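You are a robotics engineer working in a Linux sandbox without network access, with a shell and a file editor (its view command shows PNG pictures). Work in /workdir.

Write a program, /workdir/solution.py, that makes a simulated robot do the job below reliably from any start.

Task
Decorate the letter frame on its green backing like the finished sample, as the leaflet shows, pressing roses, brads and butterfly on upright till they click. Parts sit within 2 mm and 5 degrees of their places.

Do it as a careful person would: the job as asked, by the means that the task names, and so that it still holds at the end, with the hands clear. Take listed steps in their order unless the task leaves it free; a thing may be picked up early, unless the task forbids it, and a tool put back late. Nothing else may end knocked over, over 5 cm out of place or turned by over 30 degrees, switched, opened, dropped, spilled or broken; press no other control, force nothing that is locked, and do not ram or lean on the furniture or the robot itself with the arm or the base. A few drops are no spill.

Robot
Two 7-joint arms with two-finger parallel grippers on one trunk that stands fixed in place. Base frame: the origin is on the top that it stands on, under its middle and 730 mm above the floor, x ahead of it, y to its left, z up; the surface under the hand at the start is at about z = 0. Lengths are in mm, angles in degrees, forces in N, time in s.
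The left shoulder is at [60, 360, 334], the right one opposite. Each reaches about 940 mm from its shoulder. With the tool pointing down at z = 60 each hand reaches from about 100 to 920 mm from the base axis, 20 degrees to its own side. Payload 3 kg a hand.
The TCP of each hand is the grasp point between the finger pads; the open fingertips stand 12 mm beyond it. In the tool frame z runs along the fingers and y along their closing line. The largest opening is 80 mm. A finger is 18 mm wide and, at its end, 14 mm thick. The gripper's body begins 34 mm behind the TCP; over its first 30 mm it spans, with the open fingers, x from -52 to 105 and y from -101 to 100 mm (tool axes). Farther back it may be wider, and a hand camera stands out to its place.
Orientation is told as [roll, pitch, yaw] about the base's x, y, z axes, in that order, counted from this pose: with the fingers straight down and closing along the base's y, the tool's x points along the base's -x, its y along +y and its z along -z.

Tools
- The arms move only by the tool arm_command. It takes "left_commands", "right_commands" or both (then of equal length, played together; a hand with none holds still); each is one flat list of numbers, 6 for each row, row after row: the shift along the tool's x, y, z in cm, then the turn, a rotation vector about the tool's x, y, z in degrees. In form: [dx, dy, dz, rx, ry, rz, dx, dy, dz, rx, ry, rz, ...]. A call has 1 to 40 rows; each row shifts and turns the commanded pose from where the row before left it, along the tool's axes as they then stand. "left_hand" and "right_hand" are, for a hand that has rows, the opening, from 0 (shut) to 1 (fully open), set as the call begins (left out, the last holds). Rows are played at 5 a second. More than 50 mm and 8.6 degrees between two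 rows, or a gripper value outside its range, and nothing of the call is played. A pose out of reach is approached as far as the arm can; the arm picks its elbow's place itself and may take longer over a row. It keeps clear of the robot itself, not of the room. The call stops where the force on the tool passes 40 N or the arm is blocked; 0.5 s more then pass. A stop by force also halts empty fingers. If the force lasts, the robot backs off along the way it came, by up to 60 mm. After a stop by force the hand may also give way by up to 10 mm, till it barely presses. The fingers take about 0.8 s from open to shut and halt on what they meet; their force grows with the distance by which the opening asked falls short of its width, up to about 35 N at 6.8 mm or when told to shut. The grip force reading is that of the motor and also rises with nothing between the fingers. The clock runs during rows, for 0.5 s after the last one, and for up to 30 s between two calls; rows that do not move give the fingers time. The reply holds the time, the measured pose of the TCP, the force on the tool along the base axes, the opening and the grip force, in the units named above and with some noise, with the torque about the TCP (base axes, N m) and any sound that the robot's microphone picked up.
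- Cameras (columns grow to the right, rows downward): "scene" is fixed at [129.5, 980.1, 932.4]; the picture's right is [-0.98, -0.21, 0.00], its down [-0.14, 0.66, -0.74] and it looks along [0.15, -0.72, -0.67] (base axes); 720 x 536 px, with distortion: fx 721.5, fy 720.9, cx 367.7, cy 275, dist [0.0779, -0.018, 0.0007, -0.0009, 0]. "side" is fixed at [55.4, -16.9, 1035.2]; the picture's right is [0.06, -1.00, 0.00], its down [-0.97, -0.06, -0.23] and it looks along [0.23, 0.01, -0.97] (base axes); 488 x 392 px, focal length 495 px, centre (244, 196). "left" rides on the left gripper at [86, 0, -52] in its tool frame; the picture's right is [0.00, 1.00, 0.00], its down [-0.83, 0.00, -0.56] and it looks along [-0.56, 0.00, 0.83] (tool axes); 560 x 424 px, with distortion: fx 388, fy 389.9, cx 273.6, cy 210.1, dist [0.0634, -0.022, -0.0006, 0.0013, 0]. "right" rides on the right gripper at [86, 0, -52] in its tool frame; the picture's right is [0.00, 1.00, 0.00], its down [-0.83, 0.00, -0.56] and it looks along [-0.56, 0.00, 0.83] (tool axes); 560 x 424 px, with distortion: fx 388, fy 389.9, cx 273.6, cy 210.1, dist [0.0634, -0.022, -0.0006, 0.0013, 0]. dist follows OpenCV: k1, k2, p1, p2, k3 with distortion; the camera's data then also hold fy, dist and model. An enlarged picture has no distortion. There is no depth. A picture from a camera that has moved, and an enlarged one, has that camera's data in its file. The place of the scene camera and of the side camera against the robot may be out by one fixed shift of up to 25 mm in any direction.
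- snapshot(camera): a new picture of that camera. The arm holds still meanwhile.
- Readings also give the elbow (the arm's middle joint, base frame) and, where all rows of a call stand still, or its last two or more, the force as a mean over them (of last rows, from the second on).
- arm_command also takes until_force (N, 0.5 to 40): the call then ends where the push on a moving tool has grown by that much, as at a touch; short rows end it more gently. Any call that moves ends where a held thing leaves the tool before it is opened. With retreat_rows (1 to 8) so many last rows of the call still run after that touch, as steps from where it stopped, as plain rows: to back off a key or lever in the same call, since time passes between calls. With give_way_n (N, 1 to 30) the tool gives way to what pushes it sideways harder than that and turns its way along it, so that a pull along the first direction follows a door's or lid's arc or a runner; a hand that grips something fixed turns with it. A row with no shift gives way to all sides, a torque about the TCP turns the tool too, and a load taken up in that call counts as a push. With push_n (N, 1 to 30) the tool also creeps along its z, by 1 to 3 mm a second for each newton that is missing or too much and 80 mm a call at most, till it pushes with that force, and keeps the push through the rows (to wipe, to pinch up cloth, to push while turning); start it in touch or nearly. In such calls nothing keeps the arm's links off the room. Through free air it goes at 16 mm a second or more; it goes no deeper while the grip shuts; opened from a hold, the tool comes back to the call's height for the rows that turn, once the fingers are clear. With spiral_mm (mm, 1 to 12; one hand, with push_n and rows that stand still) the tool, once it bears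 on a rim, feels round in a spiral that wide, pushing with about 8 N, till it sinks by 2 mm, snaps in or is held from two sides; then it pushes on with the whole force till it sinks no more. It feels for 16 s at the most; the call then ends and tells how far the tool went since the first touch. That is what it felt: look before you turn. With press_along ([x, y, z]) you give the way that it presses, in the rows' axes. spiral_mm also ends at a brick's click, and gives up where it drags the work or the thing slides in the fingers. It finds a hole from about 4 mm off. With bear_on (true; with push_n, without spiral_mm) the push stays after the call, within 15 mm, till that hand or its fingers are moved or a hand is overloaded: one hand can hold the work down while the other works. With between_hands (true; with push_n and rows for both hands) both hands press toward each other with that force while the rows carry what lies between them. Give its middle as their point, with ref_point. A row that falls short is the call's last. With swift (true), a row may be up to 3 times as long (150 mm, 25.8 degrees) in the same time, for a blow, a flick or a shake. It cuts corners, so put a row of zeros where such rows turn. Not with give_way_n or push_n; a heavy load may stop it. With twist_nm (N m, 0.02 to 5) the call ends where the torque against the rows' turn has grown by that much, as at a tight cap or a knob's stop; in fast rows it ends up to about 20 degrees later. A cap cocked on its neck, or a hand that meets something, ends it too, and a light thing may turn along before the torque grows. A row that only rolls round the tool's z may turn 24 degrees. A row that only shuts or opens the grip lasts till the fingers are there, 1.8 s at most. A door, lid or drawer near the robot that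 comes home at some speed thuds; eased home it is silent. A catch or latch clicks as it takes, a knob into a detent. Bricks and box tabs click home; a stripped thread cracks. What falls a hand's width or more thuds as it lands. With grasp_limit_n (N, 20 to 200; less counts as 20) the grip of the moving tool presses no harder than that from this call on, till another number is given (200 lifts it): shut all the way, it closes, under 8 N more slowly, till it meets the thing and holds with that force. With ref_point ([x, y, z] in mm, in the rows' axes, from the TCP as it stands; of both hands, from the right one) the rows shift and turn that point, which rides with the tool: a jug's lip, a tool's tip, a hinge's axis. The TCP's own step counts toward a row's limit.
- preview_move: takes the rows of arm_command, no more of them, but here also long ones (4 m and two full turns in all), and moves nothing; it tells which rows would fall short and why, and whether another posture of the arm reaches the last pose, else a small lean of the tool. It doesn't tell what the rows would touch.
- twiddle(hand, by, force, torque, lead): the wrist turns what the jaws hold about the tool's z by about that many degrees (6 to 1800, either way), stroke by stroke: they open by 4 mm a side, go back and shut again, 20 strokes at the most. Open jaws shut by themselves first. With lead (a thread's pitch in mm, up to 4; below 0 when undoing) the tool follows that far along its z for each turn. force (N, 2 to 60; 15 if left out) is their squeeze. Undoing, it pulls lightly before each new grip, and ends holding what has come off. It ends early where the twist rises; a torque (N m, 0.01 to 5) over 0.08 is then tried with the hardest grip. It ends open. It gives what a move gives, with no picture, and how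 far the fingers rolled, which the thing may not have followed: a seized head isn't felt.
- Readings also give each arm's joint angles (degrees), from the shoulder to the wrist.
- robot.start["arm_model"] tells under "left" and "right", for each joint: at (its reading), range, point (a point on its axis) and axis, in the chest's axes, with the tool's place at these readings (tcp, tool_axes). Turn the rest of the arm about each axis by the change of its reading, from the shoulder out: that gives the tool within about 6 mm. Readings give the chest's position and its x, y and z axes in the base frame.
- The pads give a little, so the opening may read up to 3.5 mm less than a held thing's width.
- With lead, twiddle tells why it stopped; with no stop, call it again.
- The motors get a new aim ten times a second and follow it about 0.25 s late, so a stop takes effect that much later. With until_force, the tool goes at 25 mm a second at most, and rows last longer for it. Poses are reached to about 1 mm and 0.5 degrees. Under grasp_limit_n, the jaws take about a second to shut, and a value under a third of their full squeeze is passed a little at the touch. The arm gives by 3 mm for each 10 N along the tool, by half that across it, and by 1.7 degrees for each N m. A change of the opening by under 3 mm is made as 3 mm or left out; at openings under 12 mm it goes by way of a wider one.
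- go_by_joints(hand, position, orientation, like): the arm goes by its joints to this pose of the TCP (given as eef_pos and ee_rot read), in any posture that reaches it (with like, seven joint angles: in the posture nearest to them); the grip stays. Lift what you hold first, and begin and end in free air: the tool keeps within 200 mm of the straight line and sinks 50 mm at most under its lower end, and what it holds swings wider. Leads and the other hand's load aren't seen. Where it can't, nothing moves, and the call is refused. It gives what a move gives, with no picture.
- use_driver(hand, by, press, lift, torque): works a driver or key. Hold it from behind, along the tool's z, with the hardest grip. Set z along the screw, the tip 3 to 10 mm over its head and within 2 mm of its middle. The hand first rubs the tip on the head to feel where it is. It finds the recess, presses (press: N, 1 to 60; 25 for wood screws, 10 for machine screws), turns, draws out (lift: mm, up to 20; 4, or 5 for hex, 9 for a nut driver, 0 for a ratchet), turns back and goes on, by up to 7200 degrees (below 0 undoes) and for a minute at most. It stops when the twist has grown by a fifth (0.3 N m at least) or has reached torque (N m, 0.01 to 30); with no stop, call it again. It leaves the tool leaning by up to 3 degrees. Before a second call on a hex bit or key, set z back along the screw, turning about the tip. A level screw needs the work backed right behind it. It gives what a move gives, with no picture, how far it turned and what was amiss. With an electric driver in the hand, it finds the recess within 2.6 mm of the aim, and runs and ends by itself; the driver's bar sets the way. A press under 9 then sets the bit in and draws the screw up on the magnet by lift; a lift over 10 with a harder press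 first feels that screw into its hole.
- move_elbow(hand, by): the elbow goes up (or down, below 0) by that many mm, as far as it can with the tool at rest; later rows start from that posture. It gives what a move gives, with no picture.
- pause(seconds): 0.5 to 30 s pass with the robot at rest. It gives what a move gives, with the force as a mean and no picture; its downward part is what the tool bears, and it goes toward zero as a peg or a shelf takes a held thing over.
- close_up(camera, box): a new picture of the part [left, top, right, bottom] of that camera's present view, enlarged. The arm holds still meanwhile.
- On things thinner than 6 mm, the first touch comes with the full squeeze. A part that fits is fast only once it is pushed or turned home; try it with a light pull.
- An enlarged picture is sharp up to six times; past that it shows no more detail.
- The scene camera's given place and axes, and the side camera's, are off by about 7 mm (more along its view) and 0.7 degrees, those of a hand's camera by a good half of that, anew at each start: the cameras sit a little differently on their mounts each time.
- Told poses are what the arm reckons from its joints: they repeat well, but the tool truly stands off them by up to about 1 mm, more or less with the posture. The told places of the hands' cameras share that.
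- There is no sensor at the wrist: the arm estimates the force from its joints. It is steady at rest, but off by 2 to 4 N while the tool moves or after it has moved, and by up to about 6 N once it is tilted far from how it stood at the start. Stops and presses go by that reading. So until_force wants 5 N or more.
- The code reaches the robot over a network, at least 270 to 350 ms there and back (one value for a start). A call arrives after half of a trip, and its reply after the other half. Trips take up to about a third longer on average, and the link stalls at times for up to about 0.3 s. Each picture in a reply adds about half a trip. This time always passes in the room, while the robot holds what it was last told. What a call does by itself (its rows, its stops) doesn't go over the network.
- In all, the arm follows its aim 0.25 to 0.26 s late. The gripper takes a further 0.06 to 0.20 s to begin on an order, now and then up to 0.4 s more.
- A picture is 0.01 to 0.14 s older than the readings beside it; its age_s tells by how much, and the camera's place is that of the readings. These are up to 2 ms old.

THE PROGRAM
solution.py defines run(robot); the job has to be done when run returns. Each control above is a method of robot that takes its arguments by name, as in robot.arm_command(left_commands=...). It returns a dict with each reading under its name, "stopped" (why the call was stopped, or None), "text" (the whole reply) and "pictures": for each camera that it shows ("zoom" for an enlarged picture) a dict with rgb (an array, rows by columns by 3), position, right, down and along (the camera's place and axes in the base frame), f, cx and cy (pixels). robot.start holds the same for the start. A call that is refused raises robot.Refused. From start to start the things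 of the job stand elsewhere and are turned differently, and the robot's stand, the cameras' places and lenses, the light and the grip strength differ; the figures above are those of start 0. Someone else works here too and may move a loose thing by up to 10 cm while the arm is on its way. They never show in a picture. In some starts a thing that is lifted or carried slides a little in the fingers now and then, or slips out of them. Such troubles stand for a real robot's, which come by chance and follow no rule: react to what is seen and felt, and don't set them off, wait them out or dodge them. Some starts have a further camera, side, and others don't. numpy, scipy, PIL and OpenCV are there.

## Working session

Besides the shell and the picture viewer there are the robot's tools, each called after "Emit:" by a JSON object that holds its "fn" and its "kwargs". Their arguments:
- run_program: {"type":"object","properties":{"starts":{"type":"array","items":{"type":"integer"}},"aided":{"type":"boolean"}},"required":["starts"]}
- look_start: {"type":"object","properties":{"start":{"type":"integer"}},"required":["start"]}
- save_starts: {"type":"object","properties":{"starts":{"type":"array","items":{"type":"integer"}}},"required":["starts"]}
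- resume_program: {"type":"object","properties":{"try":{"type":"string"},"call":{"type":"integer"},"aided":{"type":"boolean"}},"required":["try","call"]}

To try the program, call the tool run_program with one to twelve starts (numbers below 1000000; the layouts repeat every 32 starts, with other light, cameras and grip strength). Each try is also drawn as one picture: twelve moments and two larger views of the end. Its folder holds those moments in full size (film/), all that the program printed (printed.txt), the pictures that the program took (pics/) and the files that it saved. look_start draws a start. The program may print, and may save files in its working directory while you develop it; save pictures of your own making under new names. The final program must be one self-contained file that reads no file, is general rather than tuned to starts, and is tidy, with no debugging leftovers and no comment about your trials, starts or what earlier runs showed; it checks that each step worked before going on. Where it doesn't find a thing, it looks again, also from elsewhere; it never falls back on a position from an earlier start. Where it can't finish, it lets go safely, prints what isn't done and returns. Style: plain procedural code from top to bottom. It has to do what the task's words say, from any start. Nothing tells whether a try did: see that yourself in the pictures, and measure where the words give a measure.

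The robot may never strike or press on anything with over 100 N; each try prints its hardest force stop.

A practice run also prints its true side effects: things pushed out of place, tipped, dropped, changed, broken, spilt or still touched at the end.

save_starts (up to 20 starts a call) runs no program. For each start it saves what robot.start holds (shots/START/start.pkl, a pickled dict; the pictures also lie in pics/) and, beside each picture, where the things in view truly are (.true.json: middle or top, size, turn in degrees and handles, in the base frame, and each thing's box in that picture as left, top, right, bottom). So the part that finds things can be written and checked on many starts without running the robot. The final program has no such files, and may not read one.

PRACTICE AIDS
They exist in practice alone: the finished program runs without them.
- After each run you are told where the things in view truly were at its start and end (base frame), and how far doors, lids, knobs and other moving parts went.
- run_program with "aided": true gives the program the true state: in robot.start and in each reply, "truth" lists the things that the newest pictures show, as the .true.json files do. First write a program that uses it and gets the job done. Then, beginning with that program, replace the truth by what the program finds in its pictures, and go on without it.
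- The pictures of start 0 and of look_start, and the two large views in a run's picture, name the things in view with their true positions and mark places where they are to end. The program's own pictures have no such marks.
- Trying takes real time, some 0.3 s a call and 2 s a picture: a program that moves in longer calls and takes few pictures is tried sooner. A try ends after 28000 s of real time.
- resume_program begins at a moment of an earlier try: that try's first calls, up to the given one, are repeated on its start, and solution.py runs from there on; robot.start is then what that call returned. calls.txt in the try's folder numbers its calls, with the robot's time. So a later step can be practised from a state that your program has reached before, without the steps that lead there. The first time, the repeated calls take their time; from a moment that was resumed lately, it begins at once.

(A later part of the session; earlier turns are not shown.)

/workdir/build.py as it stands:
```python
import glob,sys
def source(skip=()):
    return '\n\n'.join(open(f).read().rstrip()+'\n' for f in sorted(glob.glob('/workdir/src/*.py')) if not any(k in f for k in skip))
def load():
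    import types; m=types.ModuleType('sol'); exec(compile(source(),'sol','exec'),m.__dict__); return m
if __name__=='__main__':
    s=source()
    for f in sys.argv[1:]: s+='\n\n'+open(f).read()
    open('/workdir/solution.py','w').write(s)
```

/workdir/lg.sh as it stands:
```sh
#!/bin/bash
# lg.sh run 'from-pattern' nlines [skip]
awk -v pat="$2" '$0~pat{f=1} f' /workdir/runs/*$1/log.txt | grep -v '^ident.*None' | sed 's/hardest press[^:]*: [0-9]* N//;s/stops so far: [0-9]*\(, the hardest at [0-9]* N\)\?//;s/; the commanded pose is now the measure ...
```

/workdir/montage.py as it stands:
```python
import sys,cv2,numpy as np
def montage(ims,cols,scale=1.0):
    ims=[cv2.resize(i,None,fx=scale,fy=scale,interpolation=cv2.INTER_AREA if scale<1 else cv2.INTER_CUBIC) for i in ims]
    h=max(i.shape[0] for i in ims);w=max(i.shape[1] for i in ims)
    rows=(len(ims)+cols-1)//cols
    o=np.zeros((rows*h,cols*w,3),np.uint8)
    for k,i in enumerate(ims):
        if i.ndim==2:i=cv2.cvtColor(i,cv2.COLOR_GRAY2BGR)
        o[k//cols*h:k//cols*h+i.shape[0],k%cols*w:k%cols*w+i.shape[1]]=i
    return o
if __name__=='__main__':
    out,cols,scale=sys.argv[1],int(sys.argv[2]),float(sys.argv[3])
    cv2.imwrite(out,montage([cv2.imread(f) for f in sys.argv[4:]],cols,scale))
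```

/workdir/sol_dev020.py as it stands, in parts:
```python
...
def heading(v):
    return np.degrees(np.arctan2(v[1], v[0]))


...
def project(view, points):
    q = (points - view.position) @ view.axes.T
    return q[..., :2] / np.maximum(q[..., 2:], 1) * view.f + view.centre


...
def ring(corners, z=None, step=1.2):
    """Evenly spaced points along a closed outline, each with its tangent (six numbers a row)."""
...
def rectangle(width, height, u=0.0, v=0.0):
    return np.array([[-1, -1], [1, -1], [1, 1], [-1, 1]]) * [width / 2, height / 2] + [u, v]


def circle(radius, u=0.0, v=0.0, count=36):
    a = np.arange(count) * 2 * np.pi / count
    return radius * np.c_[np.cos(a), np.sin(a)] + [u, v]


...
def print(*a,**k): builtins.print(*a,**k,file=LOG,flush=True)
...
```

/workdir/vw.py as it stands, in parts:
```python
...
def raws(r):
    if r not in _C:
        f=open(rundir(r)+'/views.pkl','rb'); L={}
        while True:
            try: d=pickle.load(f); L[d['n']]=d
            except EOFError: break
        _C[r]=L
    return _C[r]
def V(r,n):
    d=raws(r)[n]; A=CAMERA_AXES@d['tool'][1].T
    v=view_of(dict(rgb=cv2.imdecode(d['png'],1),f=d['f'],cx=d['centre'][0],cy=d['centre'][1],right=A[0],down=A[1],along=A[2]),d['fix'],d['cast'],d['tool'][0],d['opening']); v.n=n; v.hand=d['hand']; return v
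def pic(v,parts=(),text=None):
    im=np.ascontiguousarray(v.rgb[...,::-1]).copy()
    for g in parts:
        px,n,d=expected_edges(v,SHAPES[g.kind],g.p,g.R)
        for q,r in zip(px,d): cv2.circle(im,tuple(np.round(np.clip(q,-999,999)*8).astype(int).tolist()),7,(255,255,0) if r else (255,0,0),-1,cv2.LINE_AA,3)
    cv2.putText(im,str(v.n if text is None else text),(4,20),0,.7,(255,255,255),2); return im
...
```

View /workdir/v/a.png

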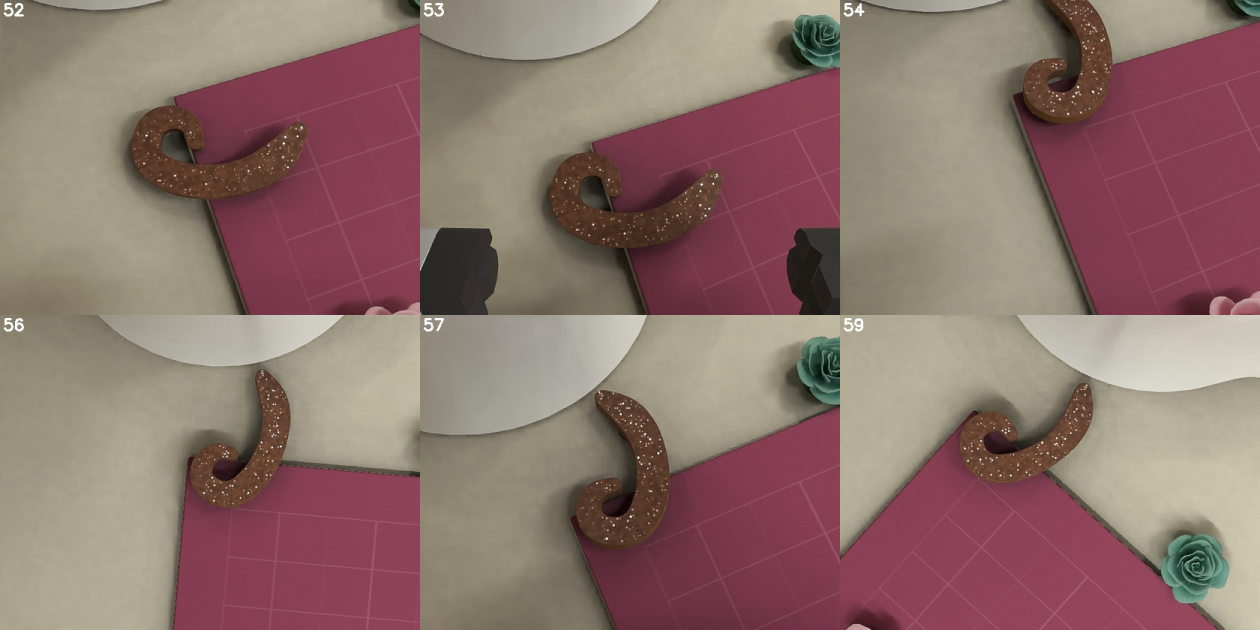

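```bash
cd /workdir; grep -n -E 'SEAT|Setback' runs/020_start101/log.txt | cut -c1-150; W=220 ./lg.sh 020_start101 'SEAT curled' 42
```

```text
85:SEAT frame [0.0,0.0,0.0] t 145.0 real 237 cpu 32 call 92 OK [0.0,0.0,0.0] yaw 0.0 tilt 0.8 [0.0,1.1,0.0] s0.87 
117:SEAT curled swirl [-65.0,70.0,8.0] t 192.0 real 304 cpu 35 call 118 OK [0.0,0.0,0.0] yaw 0.6 tilt 0.0 [0.0,0.1,0.6] s0.89 
130:Setback: the fingers did not get down to the long swirl
142:Setback: the fingers did not get down to the long swirl
155:Setback: the fingers did not get down to the long swirl
185:SEAT long swirl [65.0,-60.0,8.0] t 282.1 real 414 cpu 40 call 169 OK [0.0,0.0,0.0] yaw 0.2 tilt 0.6 [0.0,0.2,0.2] s0.86 
214:SEAT letter [0.0,0.0,0.0] t 321.3 real 474 cpu 42 call 192 OK [0.0,0.0,0.0] yaw 0.1 tilt 0.9 [0.1,0.5,0.1] s0.81 
273:SEAT butterfly [0.0,81.0,8.0] t 404.9 real 659 cpu 45 call 242 OK [0.0,0.0,0.0] yaw 0.2 tilt 0.2 [0.0,0.0,0.2] s0.78 
300:SEAT collar [60.0,40.0,8.0] t 438.6 real 719 cpu 47 call 263 OK [0.0,0.0,0.0] yaw 0.3 tilt 0.0 [0.0,0.2,0.3] s0.81 
331:SEAT collar [-60.0,-26.0,8.0] t 482.2 real 788 cpu 48 call 288 OK [0.0,0.0,0.0] yaw -0.1 tilt 0.7 [0.0,0.1,0.1] s0.83 
363:SEAT pearl [70.0,78.0,8.0] t 526.2 real 885 cpu 50 call 314 OK [0.0,0.0,0.0] yaw -0.0 tilt 0.2 [0.0,0.0,0.0] s0.81 
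402:SEAT pearl [47.0,89.0,8.0] t 581.2 real 1026 cpu 52 call 347 OK [0.0,0.0,0.0] yaw 0.3 tilt 0.4 [0.0,0.0,0.3] s0.87 
435:SEAT brass brad [-20.0,-75.0,8.0] t 626.9 real 1127 cpu 53 call 374 OK [0.0,0.0,0.0] yaw 0.1 tilt 0.4 [0.0,0.0,0.1] s0.87 
468:Setback: the steel brad does not sit on its pegs
499:SEAT steel brad [4.0,-75.0,8.0] t 711.4 real 1441 cpu 56 call 427 OK [0.0,0.0,0.0] yaw 1.5 tilt 0.5 [0.0,0.0,1.5] s0.82 
538:Setback: the fingers did not get down to the steel brad
551:Setback: the fingers did not get down to the steel brad
607:SEAT steel brad [28.0,-75.0,8.0] t 860.6 real 1662 cpu 63 call 512 OK [0.0,0.0,0.0] yaw -9.9 tilt 0.0 [0.0,0.0,9.9] s0.75 seems to sit turned
654:SEAT teal rose [-62.0,21.0,8.0] t 930.1 real 1750 cpu 66 call 550 OK [0.0,0.0,0.0] yaw -0.1 tilt 0.6 [0.1,0.1,0.1] s0.83 
686:SEAT teal rose [63.0,-5.0,8.0] t 974.8 real 1836 cpu 67 call 576 OK [0.0,0.0,0.0] yaw 0.4 tilt 0.0 [0.0,0.0,0.4] s0.82 
743:SEAT teal rose [-55.0,-78.0,8.0] t 1063.2 real 1951 cpu 70 call 624 OK [0.0,0.0,0.0] yaw -0.3 tilt 0.0 [0.0,0.0,0.3] s0.78 
774:SEAT pink rose [60.0,40.0,16.0] t 1104.3 real 2026 cpu 72 call 649 OK [0.0,0.0,0.0] yaw 0.0 tilt 0.0 [0.0,0.1,0.0] s0.81 
809:SEAT cream rose [-60.0,-26.0,16.0] t 1153.3 real 2092 cpu 73 call 678 OK [0.0,0.0,0.0] yaw 0.7 tilt 0.4 [0.0,0.0,0.7] s0.67 
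SEAT curled swirl [-65,70,8] t 192.0 real 304 cpu 35 call 118 OK [0,0,0] yaw 0.6 tilt 0.0 [0,0.1,0.6] s0.89 
plan long swirl right [472,-340,21] yaw 38 lean 0 w 13 cost 4.7 direct
 [119] t195.2 go_ l [503,218.5,392.1] [4.1,-1.3,0.8] F[0.5,-0.8,-1.7] o33.8/0.2 [11,-17,7,128,-2,69,20] head pan, tilt: [-1.4, 64] 
 [120] t197.9 go_ l [341.4,359.3,608.1] [0.1,0.1,0] F[-0.2,1.3,0.4] o33.8/0.1 [0,-42,0,115,-0,107,0] head pan, tilt: [-1.4, 64] 
 [121] t199.9 go_ r [496,-345.3,381.1] [4.5,-1.1,19.4] F[1.4,-1.3,0.5] o47.7/0.0 [14,-22,-12,134,0,68,-17] head pan, tilt: [-1.4, 64] 
 [122] t201.9 go_ r [482.4,-329.7,150.9] [-0.2,-0.5,37.9] F[0.1,-1.3,-0.8] o47.7/0.1 [27,-2,-23,152,-1,29,-33] head pan, tilt: [-1.4, 64] 
 [123] t203.1 arm r [482.6,-329.8,151.3] [-0.1,-0.5,37.8] F[0.1,-1.2,-0.9] o47.7/0.2 head pan, tilt: [-1.4, 64] 
ident 53 1 [471,-329,6] long swirl [471.9,-329.4,6] yaw -36.5 tilt 0.6 m129 s0.93 o0.09
plan long swirl right [472.4,-340,20.9] yaw 37 lean 0 w 13 cost 0.8 direct
 [125] t205.7 arm r [472,-340.2,65.3] [0.4,-0.1,37.3] F[-0.1,-1,-0.3] o23.6/0.0 {'right_hand': 0.28} head pan, tilt: [-1.4, 64] 
measure [53, 54] long swirl [472.3,-329.1,5] yaw -36.5 tilt 0.8 s0.90 moved [0.38,0.24,-1] [0.1,-0.6,0]
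plan long swirl right [472.7,-339.8,19.9] yaw 38 lean -1 w 13 cost 0.7 direct
 [127] t209.4 arm r [472.3,-339.6,36] [0.4,-0.8,37.3] F[-0.4,-1.4,-1.6] o23.6/0.1 {'until_force': 8, 'right_hand': 0.28} head pan, tilt: [-1.4, 64] stopped in row 9 (right hand): the force on the tool changed by as much 
Setback: the fingers did not get down to the long swirl
 [128] t211.1 arm r [472.4,-339.5,36.1] [0.4,-0.8,37.3] F[-0.4,-1.5,-1.6] o31.6/0.0 {'right_hand': 0.4} head pan, tilt: [-1.4, 64] 
 [129] t213.4 arm r [484,-330.9,145.7] [0.4,-0.8,37.3] F[-1.4,-1.3,-1.6] o31.6/0.1 head pan, tilt: [-1.4, 64] 
plan long swirl right [472.7,-339.8,19.9] yaw 38 lean -1 w 13 cost 14.7 direct
 [130] t215.3 go_ r [484.2,-331.1,150] [0.5,-0.8,37.3] F[-0.4,-1.5,-1.5] o31.6/0.1 [52,-2,-48,152,-1,29,-33] head pan, tilt: [-1.4, 64] 
 [131] t216.4 arm r [484.3,-331.1,149.9] [0.4,-0.8,37.3] F[-0.4,-1.8,-1.3] o31.6/0.2 head pan, tilt: [-1.4, 64] 
ident 55 1 [472,-329,6] long swirl [471.9,-329.7,6.1] yaw -36.5 tilt 0.4 m127 s0.92 o0.09
plan long swirl right [472.5,-340.1,20.1] yaw 37 lean -1 w 13 cost 10.9 direct
 [133] t219.0 arm r [472.3,-340.3,65.1] [0.5,-0.8,37.3] F[-0.6,-1.8,-0.8] o23.6/0.0 {'right_hand': 0.28} head pan, tilt: [-1.4, 64] 
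measure [55, 56] long swirl [472,-329.6,5.8] yaw -36.4 tilt 0.2 s0.91 moved [-0.17,-0.18,0.46] [-0.8,0.3,0.2]
plan long swirl right [472.4,-340.1,20.7] yaw 38 lean 0 w 13 cost 10.0 direct
 [135] t222.9 arm r [472,-339.7,32.5] [0,-0.4,37.8] F[1.7,-2.8,-1.4] o23.6/0.1 {'until_force': 8, 'right_hand': 0.28} head pan, tilt: [-1.4, 64] stopped in row 10 (right hand): the force on the tool changed by as much as
Setback: the fingers did not get down to the long swirl
 [136] t224.5 arm r [472.1,-339.7,32.6] [0.1,-0.4,37.8] F[1.7,-2.7,-1.2] o31.6/0.0 {'right_hand': 0.4} head pan, tilt: [-1.4, 64] 
 [137] t226.8 arm r [485,-331,144.7] [0,-0.4,37.7] F[-0.7,-1.4,-1.7] o31.6/0.0 head pan, tilt: [-1.4, 64] 
plan long swirl right [479.3,-334,22.4] yaw -132 lean 25 w 12.6 cost 22.6 STAGE
 [138] t229.4 go_ r [471.6,-336.1,143.8] [14.7,6.3,-45.7] F[0.9,1.3,-0.2] o31.6/0.0 [35,-3,-33,156,34,23,18] head pan, tilt: [-1.4, 64] 
 [139] t231.8 go_ r [451.3,-364.3,142.9] [0.1,25.3,-132.8] F[0,0.7,-0.3] o31.6/0.0 [11,-5,-10,160,69,18,69] head pan, tilt: [-1.4, 64] 
 [140] t232.9 arm r [451.4,-364.2,142.8] [0.2,25.2,-132.5] F[0.3,0.9,-0.5] o31.6/0.0 head pan, tilt: [-1.4, 64] 
ident 57 1 [472,-330,6] long swirl [472.3,-329.8,6.2] yaw -36.2 tilt 2.4 m121 s0.91 o0.13
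plan long swirl right [473.7,-339.1,23.1] yaw -142 lean 23 w 13 cost 18.4 STAGE
 [142] t235.6 arm r [466,-343.2,67] [1.3,22.8,-141.6] F[-2.5,1.7,-1.2] o23.6/0.1 {'right_hand': 0.28} head pan, tilt: [-1.4, 64] 
measure [57, 58] long swirl [472.3,-329.4,5.9] yaw -36.3 tilt 0.5 s0.79 moved [0.01,0.38,-0.24] [1.9,-1.3,-0]
plan long swirl right [479.5,-333.6,22.6] yaw -132 lean 25 w 12.6 cost 18.5 STAGE
 [144] t240.1 arm r [478.6,-334.1,26.7] [0.5,25.1,-132] F[-1.3,-1.9,-0.5] o20.6/0.0 {'until_force': 8, 'right_hand': 0.27} head pan, tilt: [-1.4, 64] stopped in row 12 (right hand): the force on the tool changed by as mu
Setback: the fingers did not get down to the long swirl
 [145] t242.0 arm r [478.6,-334.1,26.7] [0.5,25.1,-132] F[-1.3,-1.5,-0.5] o28.6/0.2 {'right_hand': 0.36} head pan, tilt: [-1.4, 64] 
 [146] t244.5 arm r [450.9,-362.7,138.5] [0.4,25.1,-132.1] F[-2.7,-0.1,-0.5] o28.6/0.1 head pan, tilt: [-1.4, 64] 
plan long swirl right [472.7,-339.7,21] yaw 38 lean 0 w 13 cost 23.6 direct
```

```bash
cd /workdir; sed -n 127,129p runs/020_start101/log.txt | cut -c1-700; sed -n 525,570p runs/020_start101/log.txt | sed 's/hardest press[^:]*: [0-9]* N//;s/stops so far: [0-9]*\(, the hardest at [0-9]* N\)\?//;s/head pan.*64.0\]//;s/  */ /g' | cut -c1-230
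```

```text
measure [53, 54] long swirl [472.3,-329.1,5.0] yaw -36.5 tilt 0.8 s0.90 moved [0.38,0.24,-1.0] [0.1,-0.6,0.0]
plan long swirl right [472.7,-339.8,19.9] yaw 38 lean -1 w 13 cost 0.7 direct
  [127] t209.4 arm r [472.3,-339.6,36.0] [0.4,-0.8,37.3] F[-0.4,-1.4,-1.6] o23.6/0.1  {'until_force': 8.0, 'right_hand': 0.28} head pan, tilt: [-1.4, 64.0] stopped in row 9 (right hand): the force on the tool changed by as much as was asked; the commanded pose now lies on the row's line, as far along as the tool got STOP
 [447] t745.8 arm l [169.0,-28.1,63.6] [0.2,-0.1,178.6] F[-1.4,-1.2,1.7] o26.9/0.0 {'left_hand': 0.34} 
measure [149, 150] steel brad [167.8,-27.6,4.9] yaw -32.2 tilt 31.0 s0.83 moved [-1.53,0.31,-0.35] [1.7,10.6,-0.6]
plan steel brad left [165.9,-27.6,17.7] yaw 0 lean 25 w 17.8 cost 20.7 STAGE
 [449] t748.3 arm l [153.4,-27.1,144.3] [0.2,-0.1,178.6] F[-0.9,1.5,-0.1] o26.9/0.1 
 [450] t751.1 go_ l [182.0,-26.8,140.6] [-12.5,1.9,-90.0] F[-2.7,0.0,1.0] o26.9/0.1 [34,-0,36,151,19,37,-36] 
 [451] t754.0 go_ l [207.9,-27.0,137.6] [-0.1,25.0,0.4] F[-1.4,-0.5,1.5] o26.9/0.0 [46,5,17,145,29,46,40] 
 [452] t755.1 arm l [208.0,-26.8,137.8] [-0.1,25.0,0.3] F[-1.5,-0.5,1.4] o26.9/0.1 
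ident 151 1 [165.0,-28.0,0.0] steel brad [167.9,-27.3,4.9] yaw -33.6 tilt 32.2 m46 s0.84 o0.12
plan steel brad left [165.9,-27.3,17.8] yaw -1 lean 25 w 17.8 cost 16.9 STAGE
 [454] t757.8 arm l [175.6,-27.4,61.1] [0.1,25.3,-1.0] F[-3.0,2.8,1.0] o26.9/0.2 {'left_hand': 0.34} 
measure [151, 152] steel brad [167.9,-27.2,4.6] yaw -36.0 tilt 31.8 s0.85 moved [-0.02,0.06,-0.47] [0.0,0.2,-0.5]
plan steel brad left [165.9,-27.2,17.3] yaw -2 lean 25 w 17.8 cost 16.8 STAGE
 [456] t761.9 arm l [167.1,-27.5,20.6] [0.2,25.2,-1.4] F[0.2,1.5,2.4] o26.9/0.0 {'until_force': 8.0, 'left_hand': 0.34} stopped in row 11 (left hand): the force on the tool changed by as much as was asked; the commanded pose now l
Setback: the fingers did not get down to the steel brad
 [457] t763.6 arm l [167.2,-27.5,20.6] [0.1,25.2,-1.4] F[0.3,1.6,1.8] o35.0/0.0 {'left_hand': 0.44} 
 [458] t766.1 arm l [208.5,-28.1,138.5] [0.0,25.1,-1.5] F[0.0,0.1,-0.8] o35.0/0.0 
plan steel brad right [165.9,-27.2,17.3] yaw -2 lean 25 w 17.8 cost 22.0 STAGE
 [459] t768.7 go_ l [341.1,360.3,607.8] [-0.2,-0.2,0.2] F[0.2,-0.4,-1.1] o35.0/0.0 [0,-42,-0,115,0,107,0] 
 [460] t771.3 go_ r [206.8,-27.6,138.0] [0.1,24.8,-1.4] F[0.8,-2.7,-0.2] o18.8/0.1 [7,-4,53,153,34,47,33] 
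 [461] t772.4 arm r [207.1,-27.5,138.1] [0.1,24.8,-1.3] F[0.5,-3.1,-0.3] o18.8/0.1 
ident 153 1 [165.0,-27.0,0.0] steel brad [168.1,-27.4,4.9] yaw -36.0 tilt 32.3 m47 s0.87 o0.13
plan steel brad right [166.1,-27.4,17.7] yaw -1 lean 25 w 17.8 cost 17.0 STAGE
 [463] t775.0 arm r [175.4,-26.9,61.4] [0.0,24.9,-0.8] F[-1.2,-3.5,-1.6] o26.8/0.0 {'right_hand': 0.34} 
measure [153, 154] steel brad [168.2,-27.4,3.6] yaw -36.3 tilt 32.6 s0.85 moved [0.07,-0.02,-1.27] [0.0,-0.3,-0.3]
plan steel brad right [166.1,-27.4,16.4] yaw -1 lean 25 w 17.8 cost 17.2 STAGE
 [465] t779.1 arm r [167.0,-26.6,21.2] [0.0,24.9,-0.8] F[0.0,-3.5,-0.8] o26.8/0.1 {'until_force': 8.0, 'right_hand': 0.34} stopped in row 11 (right hand): the force on the tool changed by as much as was asked; the commanded pose n
Setback: the fingers did not get down to the steel brad
 [466] t780.7 arm r [167.0,-26.6,21.2] [0.0,24.9,-0.8] F[-0.2,-3.6,-0.8] o34.8/0.0 {'right_hand': 0.43} 
 [467] t783.2 arm r [208.2,-27.1,138.0] [0.0,24.9,-0.8] F[-1.3,-3.4,0.5] o34.8/0.0 
plan steel brad right [168.5,-27.4,18.8] yaw 179 lean 0 w 17.8 cost 25.3 STAGE
 [468] t785.7 go_ r [149.8,-81.4,89.0] [21.0,19.7,95.7] F[1.5,-3.4,-0.3] o34.8/0.0 [-16,19,78,157,-14,48,-15] 
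 [469] t787.9 go_ r [153.2,-27.1,148.9] [0.0,-0.2,179.2] F[0.9,-2.0,-1.1] o34.8/0.0 [-38,42,101,161,-61,49,-63] 
 [470] t789.0 arm r [153.1,-27.1,148.7] [0.1,-0.2,179.0] F[1.3,-2.1,-1.2] o34.8/0.0 
ident 155 1 [165.0,-27.0,0.0] steel brad [169.3,-27.8,5.1] yaw -39.9 tilt 41.0 m27 s0.74 o0.17
plan steel brad right [169.0,-27.8,18.8] yaw -179 lean 0 w 17.8 cost 23.4 STAGE
 [472] t791.7 arm r [168.7,-27.5,63.5] [0.2,0.0,-179.5] F[-0.5,-1.1,-0.5] o26.8/0.1 {'right_hand': 0.34} 
measure [155, 156] steel brad [167.4,-27.7,4.2] yaw -37.8 tilt 29.9 s0.84 moved [-1.83,0.15,-0.92] [0.8,11.0,-1.4]
plan steel brad right [167.9,-27.7,18.8] yaw -179 lean 0 w 17.8 cost 19.9 STAGE
 [474] t796.0 arm r [167.9,-27.1,18.4] [0.2,0.1,-179.5] F[0.0,1.3,0.8] o26.8/0.0 {'until_force': 8.0, 'right_hand': 0.34} stopped in row 11 (right hand): the force on the tool changed by as much as was asked; the commanded pose no
 [475] t797.1 arm r [168.1,-27.2,19.6] [-0.3,0.1,-179.5] F[0.2,1.0,0.3] o26.8/0.0 
 [476] t799.8 arm r [168.1,-27.2,19.5] [-0.3,0.1,-179.5] F[0.0,0.7,0.7] o16.9/29.0 {'grasp_limit_n': 40, 'right_hand': 0.0} 
hold 157 steel brad shift [-0.08,0.59,-0.1] turn [-1.3,1.0,1.2] s0.90 at [-0.9,0.8,15.2] axis [-0.513,-0.035,-0.858]
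 [478] t802.8 arm r [153.3,-28.6,144.7] [-0.2,0.1,-179.5] F[-1.0,-2.5,-1.3] o16.9/29.1 
 [479] t803.9 arm r [153.3,-28.3,144.8] [-0.3,0.1,-179.5] F[-1.1,-2.5,-1.2] o16.9/28.9 
hold 158 steel brad shift [0.02,-0.36,-0.18] turn [3.4,-0.5,2.0] s0.85 at [-0.9,0.3,15.0] axis [-0.504,-0.002,-0.864]
 [481] t807.7 go_ r [231.4,124.2,154.4] [0.1,-21.9,-150.1] F[0.3,-4.7,-2.1] o16.9/29.3 [16,29,53,121,-11,60,-134] 
```

```bash
cd /workdir; cat > /tmp/a.py <<'E'
import sys; sys.path.insert(0,'/workdir')
from vw import *
ims=[]
for n in (150,152,154):
    v=V('020_start101',n); im=pic(v); p,R=raws('020_start101')[n]['backing']
    print(p,heading(R[:,0]))
    for z in (-8,-14):
        pts=ring(rectangle(720,320,0,-20),z,2)[:,:3]@R.T+p
        for q in project(v,pts): cv2.circle(im,tuple(np.clip(q,-999,999).astype(int).tolist()),1,(0,255,0) if z==-8 else (255,0,0),-1)
    ims.append(im)
cv2.imwrite('v/a.png',montage(ims,3,.8))
E
python3 /tmp/a.py
```

```text
[351.17  -5.99  13.64] -90.03578245670619
[351.17  -5.99  13.64] -90.03578245670619
[351.17  -5.99  13.64] -90.03578245670619
```

View /workdir/v/a.png

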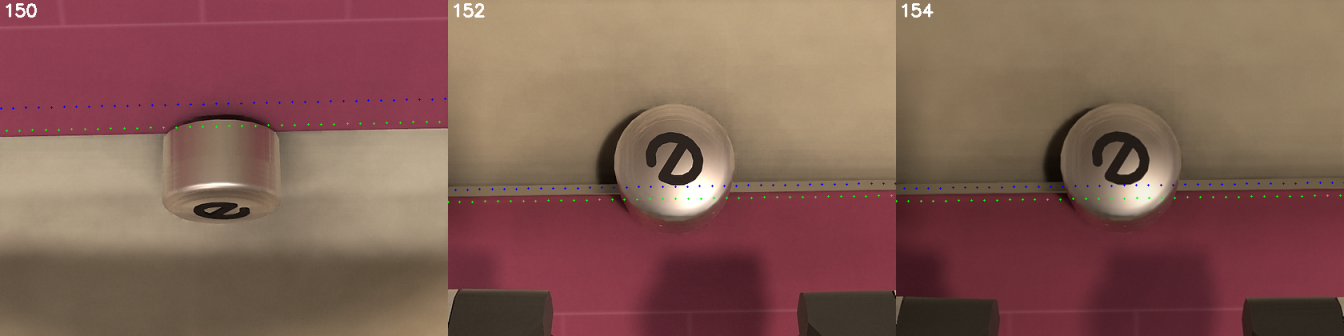

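```bash
cd /workdir; F='s/hardest press[^:]*: [0-9]* N//;s/stops so far: [0-9]*\(, the hardest at [0-9]* N\)\?//;s/head pan.*64.0\]//;s/  */ /g'; grep -n -E 'SEAT|Setback' runs/020_start77/log.txt | cut -c1-110; W=170 ./lg.sh 020_start77 'SEAT butterfly' 75 | grep -v '^ \[.*go_' | cut -c1-170
```

```text
88:SEAT frame [0.0,0.0,0.0] t 144.6 real 224 cpu 39 call 94 OK [0.0,0.0,0.0] yaw -0.2 tilt 1.1 [0.0,1.4,0.2] s
139:SEAT curled swirl [-65.0,70.0,8.0] t 215.4 real 322 cpu 42 call 136 OK [0.0,0.0,0.0] yaw 0.6 tilt 0.0 [0.0
169:SEAT long swirl [65.0,-60.0,8.0] t 258.1 real 387 cpu 44 call 161 OK [0.0,0.0,0.0] yaw 0.5 tilt 0.6 [0.0,0
198:SEAT letter [0.0,0.0,0.0] t 296.5 real 442 cpu 46 call 185 OK [0.0,0.0,0.0] yaw -0.9 tilt 1.0 [0.1,0.4,0.9
305:SEAT butterfly [0.0,81.0,8.0] t 442.4 real 703 cpu 55 call 274 OK [0.0,0.0,0.0] yaw 0.1 tilt 0.5 [0.0,0.0,
332:SEAT collar [60.0,40.0,8.0] t 473.2 real 758 cpu 56 call 295 OK [0.0,0.0,0.0] yaw -1.1 tilt 0.0 [0.0,0.1,1
357:Setback: the collar has slid in the fingers
378:Setback: the collar is not where it was seen
397:Setback: there is no way to grip the collar
506:Setback: there is no way to grip the collar
625:Setback: there is no way to grip the collar
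739:Setback: there is no settled way to grip the collar
764:Setback: there is no settled way to grip the collar
784:Setback: the fingers did not close on the collar as they should
814:Setback: the fingers did not close on the collar as they should
842:Setback: the arm did not get to its place
863:Setback: the fingers did not close on the collar as they should
872:    raise Setback(f"the fingers did not close on the {part.kind} as they should")
873:<run_path>.Setback: the fingers did not close on the collar as they should
SEAT butterfly [0,81,8] t 442.4 real 703 cpu 55 call 274 OK [0,0,0] yaw 0.1 tilt 0.5 [0,0,0.1] s0.71 
plan collar right [438.2,-282.4,20.3] yaw 36 lean -2 w 48.5 cost 1.0 direct
 [276] t446.6 arm r [450.1,-276.4,151] [0.8,-1.8,35.6] F[-0.3,0,0.7] o50.2/0.1 
ident 97 1 [437,-280,6] collar [438.5,-283,6.6] yaw 16.0 tilt 1.2 m159 s0.92 o0.11
plan collar right [439.6,-285.3,20.8] yaw 35 lean -1 w 48.5 cost -3.0 direct
 [278] t448.9 arm r [439.6,-285.5,65.4] [0.2,-1.2,35.6] F[0.7,0.8,0.3] o57.1/0.1 {'right_hand': 0.72} 
measure [97, 98] collar [439.7,-282.5,3.7] yaw 15.9 tilt 2.6 s0.71 moved [1.32,0.6,-3.16] [0.2,-1.5,-0.2]
settle collar [439,-282.9,4.7] yaw 15.8 tilt 0.0
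plan collar right [440.4,-284.9,18.8] yaw 35 lean 0 w 48.5 cost -2.8 direct
 [280] t452.8 arm r [441.5,-284.5,18.5] [-0.3,-0.2,35.2] F[-0.3,0.5,0.9] o57.1/0.1 {'until_force': 8, 'right_hand': 0.72} 
 [281] t454.3 arm r [441,-284.7,18.6] [0.2,-0.2,35.2] F[0.5,-0.1,-0.2] o42.7/6.4 {'grasp_limit_n': 25, 'right_hand': 0.54} stopped in row 3 (right hand): the held thing l
hold 99 collar shift [0.3,0.17,0.12] turn [0.1,-0.5,-0] s0.48 at [0.1,2.6,14.1] axis [0.005,0.005,-1]
 [283] t457.2 arm r [453.5,-276.4,145.7] [0.3,-0.3,35.2] F[0.4,1.1,-0.5] o42.7/6.0 
 [285] t460.6 arm r [405.8,-117.7,164.8] [0.8,0.6,1.2] F[0,1.1,1] o42.7/6.4 
base [100] frame [349.71,-54.67,13.68] -89.84 moved [0.36,-1.08,0.42] s0.76
 [287] t462.8 arm r [390.8,-116.8,79.9] [0.7,0.7,1.7] F[-0.3,-0.3,1.3] o42.7/6.1 
base [100, 101] frame [349.7,-54.76,13.63] -89.92 moved [-0,-0.09,-0.05] s0.78
hold 102 collar shift [0.02,0.02,0.01] turn [-0,-0.4,-0.1] s0.52 at [0.1,2.6,14.1] axis [0.011,0.004,-1]
goal [390.9,-117.2,34.9]
 [290] t467.6 arm r [391.1,-117,34.9] [0.9,0.9,1.3] F[-0.7,-0.3,3.1] o42.7/5.7 {'until_force': 8.0} 
 [291] t469.2 arm r [390.5,-117.6,33.8] [0.9,0.9,1.3] F[0,-0.6,0.3] o53.5/0.1 {'right_hand': 0.67} 
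 [292] t471.1 arm r [390.7,-118.2,83.9] [1,0.9,1.3] F[-0.3,0.4,0.2] o53.5/0.0 
 [294] t473.2 arm r [406.5,-119.2,145] [1,1,1.3] F[0.4,0.4,0.1] o53.5/0.0 
measure [103, 104] collar [389.8,-114.1,21] yaw -19.0 tilt 1.1 s0.80 moved [-0.29,0.36,0.16] [-0.3,-1.4,-1]
inspect collar [389.7,-114.2,21] yaw -19.0 tilt 1.0 s0.80 [0.6,0.6,1.1] 
SEAT collar [60,40,8] t 473.2 real 758 cpu 56 call 295 OK [0,0,0] yaw -1.1 tilt 0.0 [0,0.1,1.1] s0.80 
plan collar left [274.3,-371.9,20.7] yaw 170 lean -2 w 48.5 cost 2.6 direct
 [301] t486.0 arm l [261.1,-372.5,151.1] [-1.5,-2,170.4] F[0.2,0.6,0.8] o18.0/0.1 
ident 105 1 [274,-374,6] collar [274.3,-376.8,6.5] yaw 78.6 tilt 0.7 m167 s0.94 o0.05
plan collar left [275.1,-374.5,20.9] yaw 170 lean 0 w 48.5 cost -2.4 direct
 [303] t488.2 arm l [274.7,-374.2,65.9] [-0.2,-0.6,169.9] F[-0.9,-0.4,-0.6] o57.1/0.2 {'left_hand': 0.72} 
measure [105, 106] collar [274.1,-376.8,5.9] yaw 78.7 tilt 0.7 s0.93 moved [-0.38,0,-0.98] [-0.1,0.4,0.1]
settle collar [274.3,-376.9,6.1] yaw 78.7 tilt 0.0
plan collar left [274.8,-374.4,20.1] yaw 170 lean 0 w 48.5 cost -2.4 direct
 [305] t493.0 arm l [274.4,-374.8,19.9] [-0.2,0.1,169.9] F[-0.9,0.3,1.2] o57.1/0.0 {'until_force': 8, 'left_hand': 0.72} 
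 [306] t495.0 arm l [274.3,-374.8,19.8] [-0.2,0.1,169.9] F[-0.8,0.4,1.3] o38.9/12.2 {'grasp_limit_n': 25, 'left_hand': 0.54} heard: crack stopped in row 6 (left hand): th
hold 107 collar shift [0.03,-0.01,0.02] turn [0.1,0,0] s0.59 at [0.4,2.5,13.9] axis [0.002,-0.002,-1]
 [308] t497.9 arm l [259.3,-372.5,144.6] [-0.2,0.2,169.9] F[-0.9,-0.5,1.4] o43.7/0.0 
 [311] t503.3 arm l [327.4,-10.7,166.2] [-0.1,0.7,-70.6] F[-0.9,-0.8,1.3] o43.7/0.1 
base [108] frame [349.04,-53.91,13.53] -90.01 moved [-0.66,0.85,-0.11] s0.93
 [313] t505.5 arm l [320.8,4.7,80.9] [-0.1,0.7,-70.6] F[-0.7,-0.5,1.9] o43.7/0.0 
base [108, 109] frame [349.03,-53.92,13.69] -90.0 moved [-0,-0.01,0.16] s0.92
hold 110 collar shift [2.16,-1.37,-0.95] turn [-0.6,14.7,-0.3] s0.36 at [3.6,1.2,12.8] axis [-0.252,-0.012,-0.968]
Setback: the collar has slid in the fingers
 [316] t508.2 arm l [325.7,-9.5,144.9] [-0.1,0.7,-70.6] F[-0.5,-1.4,0.2] o43.7/0.1 
 [317] t509.2 arm l [325.7,-9.6,144.8] [-0.1,0.7,-70.6] F[-0.4,-1.5,0.2] o43.7/0.0 
hold 111 collar shift [1.85,0.7,-1.16] turn [-4.6,13.4,6.3] s0.34 at [6.3,2.4,11.3] axis [-0.462,-0.126,-0.878]
 [322] t517.9 arm l [403,93.3,154.5] [0.1,-21.8,150.1] F[0.3,-2.9,0.3] o43.7/0.1 
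 [323] t519.5 arm l [392.9,98.9,66.9] [0,-22,150] F[0.4,-0.4,2.6] o43.7/0.0 
 [324] t522.7 arm l [393.5,98.4,21.9] [0,-22,150.1] F[-0.2,-0.8,2.4] o43.7/0.1 {'until_force': 8.0} 
 [325] t524.3 arm l [393.4,98.5,21.7] [0,-22,150.1] F[-0.2,-0.9,2.3] o53.5/0.0 {'left_hand': 0.67} 
 [326] t526.5 arm l [401.7,93.4,71.6] [0,-22,150.1] F[0.3,-0.2,-0.2] o53.5/0.0 
 [327] t528.2 arm l [401.8,93.8,150.7] [0,-21.9,150.1] F[2,-1,0.8] o53.5/0.0 
plan collar left [395.8,97,23.2] yaw 74 lean 8 w 48.5 cost 1.5 direct
 [332] t539.6 arm l [394.5,122.9,150.5] [-3.8,8.5,73.6] F[-1,-1.2,0.6] o53.5/0.0 
Setback: the collar is not where it was seen
 [334] t543.6 arm l [394.5,122.9,150.5] [-3.8,8.5,73.6] F[-1,-1.1,0.7] o61.7/0.1 {'left_hand': 0.77} 
 [336] t546.4 arm l [395.4,137.3,338.8] [0.1,34,88] F[-1,-2.5,1.3] o61.7/0.0 
```

```bash
cd /workdir; for r in 81 82; do for n in $(grep -n 'no settled' runs/020_start$r/log.txt | cut -d: -f1); do echo "== $r $n"; sed -n $((n-42)),$((n+14))p runs/020_start$r/log.txt | grep -E '^(plan|ident|measure|settle|Setback|SEAT)' | cut -c1-140; done; done
```

```text
== 81 276
measure [94, 95] collar [388.8,-116.8,21.3] yaw 53.9 tilt 0.5 s0.79 moved [0.61,-1.38,0.01] [-1.5,-0.4,-0.1]
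SEAT collar [60.0,40.0,8.0] t 382.9 real 635 cpu 62 call 228 OK [0.0,0.0,0.0] yaw 0.1 tilt 0.0 [0.0,0.2,0.1] s0.79 
plan collar left [158.3,-132.3,19.7] yaw -68 lean -2 w 48.5 cost 1.6 direct
ident 96 1 [162.0,-131.0,0.0] collar [160.4,-133.3,0.8] yaw 57.1 tilt 7.6 m150 s0.87 o0.04
plan collar left [158.7,-135.5,16.9] yaw -176 lean 7 w 48.5 cost 6.7 direct
ident 97 1 [160.0,-133.0,0.0] collar [160.0,-133.0,0.6] yaw 57.1 tilt 5.3 m143 s0.85 o0.03
plan collar left [161.2,-133.6,16.8] yaw 76 lean -1 w 48.5 cost 3.0 direct
ident 98 1 [160.0,-133.0,0.0] collar [160.0,-132.9,0.9] yaw 57.2 tilt 7.7 m145 s0.85 o0.04
plan collar left [159.4,-131.2,17.1] yaw 148 lean 6 w 48.5 cost 2.7 direct
ident 99 1 [159.0,-133.0,0.0] collar [159.9,-133.0,0.6] yaw 57.1 tilt 5.3 m144 s0.85 o0.03
plan collar left [160.1,-131.2,17.6] yaw 148 lean 5 w 48.5 cost 0.8 direct
measure [99, 100] collar [160.0,-132.9,0.3] yaw 57.1 tilt 5.8 s0.83 moved [-0.14,0.29,-1.14] [0.5,0.0,-0.0]
plan collar left [161.0,-133.7,17.1] yaw 76 lean -2 w 48.5 cost 15.7 direct
Setback: there is no settled way to grip the collar
plan collar left [161.0,-133.7,17.1] yaw 76 lean -2 w 48.5 cost 15.7 direct
ident 101 1 [160.0,-133.0,0.0] collar [160.4,-132.9,0.7] yaw 57.2 tilt 7.5 m147 s0.86 o0.04
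plan collar left [159.9,-131.1,17.4] yaw -32 lean -6 w 48.5 cost 11.8 direct
ident 102 1 [160.0,-133.0,0.0] collar [160.7,-133.0,0.8] yaw 57.4 tilt 8.8 m148 s0.86 o0.05
plan collar left [159.8,-130.8,17.2] yaw -32 lean -7 w 48.5 cost -1.1 direct
== 81 305
ident 98 1 [160.0,-133.0,0.0] collar [160.0,-132.9,0.9] yaw 57.2 tilt 7.7 m145 s0.85 o0.04
plan collar left [159.4,-131.2,17.1] yaw 148 lean 6 w 48.5 cost 2.7 direct
ident 99 1 [159.0,-133.0,0.0] collar [159.9,-133.0,0.6] yaw 57.1 tilt 5.3 m144 s0.85 o0.03
plan collar left [160.1,-131.2,17.6] yaw 148 lean 5 w 48.5 cost 0.8 direct
measure [99, 100] collar [160.0,-132.9,0.3] yaw 57.1 tilt 5.8 s0.83 moved [-0.14,0.29,-1.14] [0.5,0.0,-0.0]
plan collar left [161.0,-133.7,17.1] yaw 76 lean -2 w 48.5 cost 15.7 direct
Setback: there is no settled way to grip the collar
plan collar left [161.0,-133.7,17.1] yaw 76 lean -2 w 48.5 cost 15.7 direct
ident 101 1 [160.0,-133.0,0.0] collar [160.4,-132.9,0.7] yaw 57.2 tilt 7.5 m147 s0.86 o0.04
plan collar left [159.9,-131.1,17.4] yaw -32 lean -6 w 48.5 cost 11.8 direct
ident 102 1 [160.0,-133.0,0.0] collar [160.7,-133.0,0.8] yaw 57.4 tilt 8.8 m148 s0.86 o0.05
plan collar left [159.8,-130.8,17.2] yaw -32 lean -7 w 48.5 cost -1.1 direct
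measure [102, 103] collar [160.8,-133.1,0.2] yaw 57.2 tilt 8.2 s0.84 moved [0.42,-0.18,-1.08] [-0.6,0.0,-0.2]
plan collar left [160.7,-135.3,17.2] yaw 3 lean 37 w 48.5 cost 18.6 STAGE
ident 104 1 [160.0,-133.0,0.0] collar [159.7,-132.9,1.0] yaw 56.9 tilt 3.9 m141 s0.84 o0.03
plan collar left [161.2,-133.6,17.3] yaw 76 lean -1 w 48.5 cost 8.0 direct
ident 105 1 [159.0,-133.0,0.0] collar [160.3,-132.9,0.6] yaw 57.2 tilt 7.9 m145 s0.85 o0.03
plan collar left [159.6,-131.2,17.1] yaw -32 lean -6 w 48.5 cost 2.8 direct
Setback: there is no settled way to grip the collar
plan collar left [159.6,-131.2,17.1] yaw -32 lean -6 w 48.5 cost 2.8 direct
ident 106 1 [160.0,-133.0,0.0] collar [160.5,-133.1,0.7] yaw 57.3 tilt 8.8 m151 s0.87 o0.05
plan collar left [159.5,-130.8,17.4] yaw -32 lean -7 w 48.5 cost -1.2 direct
measure [106, 107] collar [160.3,-133.1,0.8] yaw 57.2 tilt 7.7 s0.86 moved [0.23,-0.21,-0.79] [-0.3,0.1,-0.1]
plan collar left [158.5,-135.5,17.1] yaw -176 lean 8 w 48.5 cost 10.4 direct
== 82 418
measure [121, 122] brass brad [275.9,14.5,21.2] yaw -89.5 tilt 0.4 s0.84 moved [-0.37,-0.16,-0.72] [-0.2,-0.1,0.2]
SEAT brass brad [-20.0,-75.0,8.0] t 527.3 real 935 cpu 49 call 334 OK [0.0,0.0,0.0] yaw 0.2 tilt 0.0 [0.0,0.0,0.2] s0.84 
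plan steel brad left [158.0,275.9,22.5] yaw -58 lean 54 w 17.8 cost 71.1 STAGE
ident 123 1 [156.0,280.0,0.0] steel brad [155.7,279.4,0.0] yaw -147.2 tilt 1.1 m49 s0.86 o0.03
plan steel brad left [158.3,275.9,22.5] yaw -59 lean 54 w 17.8 cost 66.3 STAGE
measure [123, 124] steel brad [155.5,279.5,-1.0] yaw -147.9 tilt 1.2 s0.84 moved [-0.24,0.18,-1.09] [-0.2,-0.0,-0.6]
settle steel brad [155.6,279.6,-0.4] yaw -148.9 tilt 0.0
plan steel brad right [157.8,279.6,16.9] yaw 1 lean 45 w 17.8 cost 81.6 STAGE
ident 125 1 [156.0,280.0,0.0] steel brad [155.6,279.3,0.0] yaw -148.0 tilt 0.9 m54 s0.93 o0.05
plan steel brad right [157.9,275.8,21.9] yaw -59 lean 53 w 17.8 cost 58.7 STAGE
ident 126 1 [156.0,279.0,0.0] steel brad [155.7,279.2,0.0] yaw -148.5 tilt 1.1 m50 s0.88 o0.03
plan steel brad right [158.2,275.8,22.2] yaw -60 lean 53 w 17.8 cost 60.5 STAGE
measure [126, 127] steel brad [155.2,279.6,-2.1] yaw -148.1 tilt 1.7 s0.82 moved [-0.48,0.41,-2.15] [-0.5,0.2,0.3]
settle steel brad [155.5,279.7,-0.8] yaw -148.6 tilt 0.0
plan steel brad right [157.6,279.7,16.5] yaw 1 lean 45 w 17.8 cost 81.6 STAGE
ident 128 1 [155.0,280.0,0.0] steel brad [155.6,279.4,0.0] yaw -148.5 tilt 1.8 m51 s0.89 o0.05
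plan steel brad right [158.1,276.1,22.1] yaw -61 lean 53 w 17.8 cost 63.6 STAGE
Setback: there is no settled way to grip the steel brad
plan steel brad right [158.1,276.1,22.1] yaw -61 lean 53 w 17.8 cost 63.6 STAGE
ident 129 1 [156.0,280.0,0.0] steel brad [155.6,279.5,0.0] yaw -147.1 tilt 1.4 m48 s0.86 o0.03
plan steel brad right [158.1,276.2,22.1] yaw -59 lean 53 w 17.8 cost 59.0 STAGE
measure [129, 130] steel brad [155.2,279.5,-1.1] yaw -147.5 tilt 2.0 s0.82 moved [-0.38,0.01,-1.13] [-0.4,0.4,-0.3]
settle steel brad [155.4,279.7,-0.2] yaw -148.2 tilt 0.0
plan steel brad right [158.7,276.6,22.7] yaw -43 lean 54 w 17.8 cost 76.9 STAGE
```

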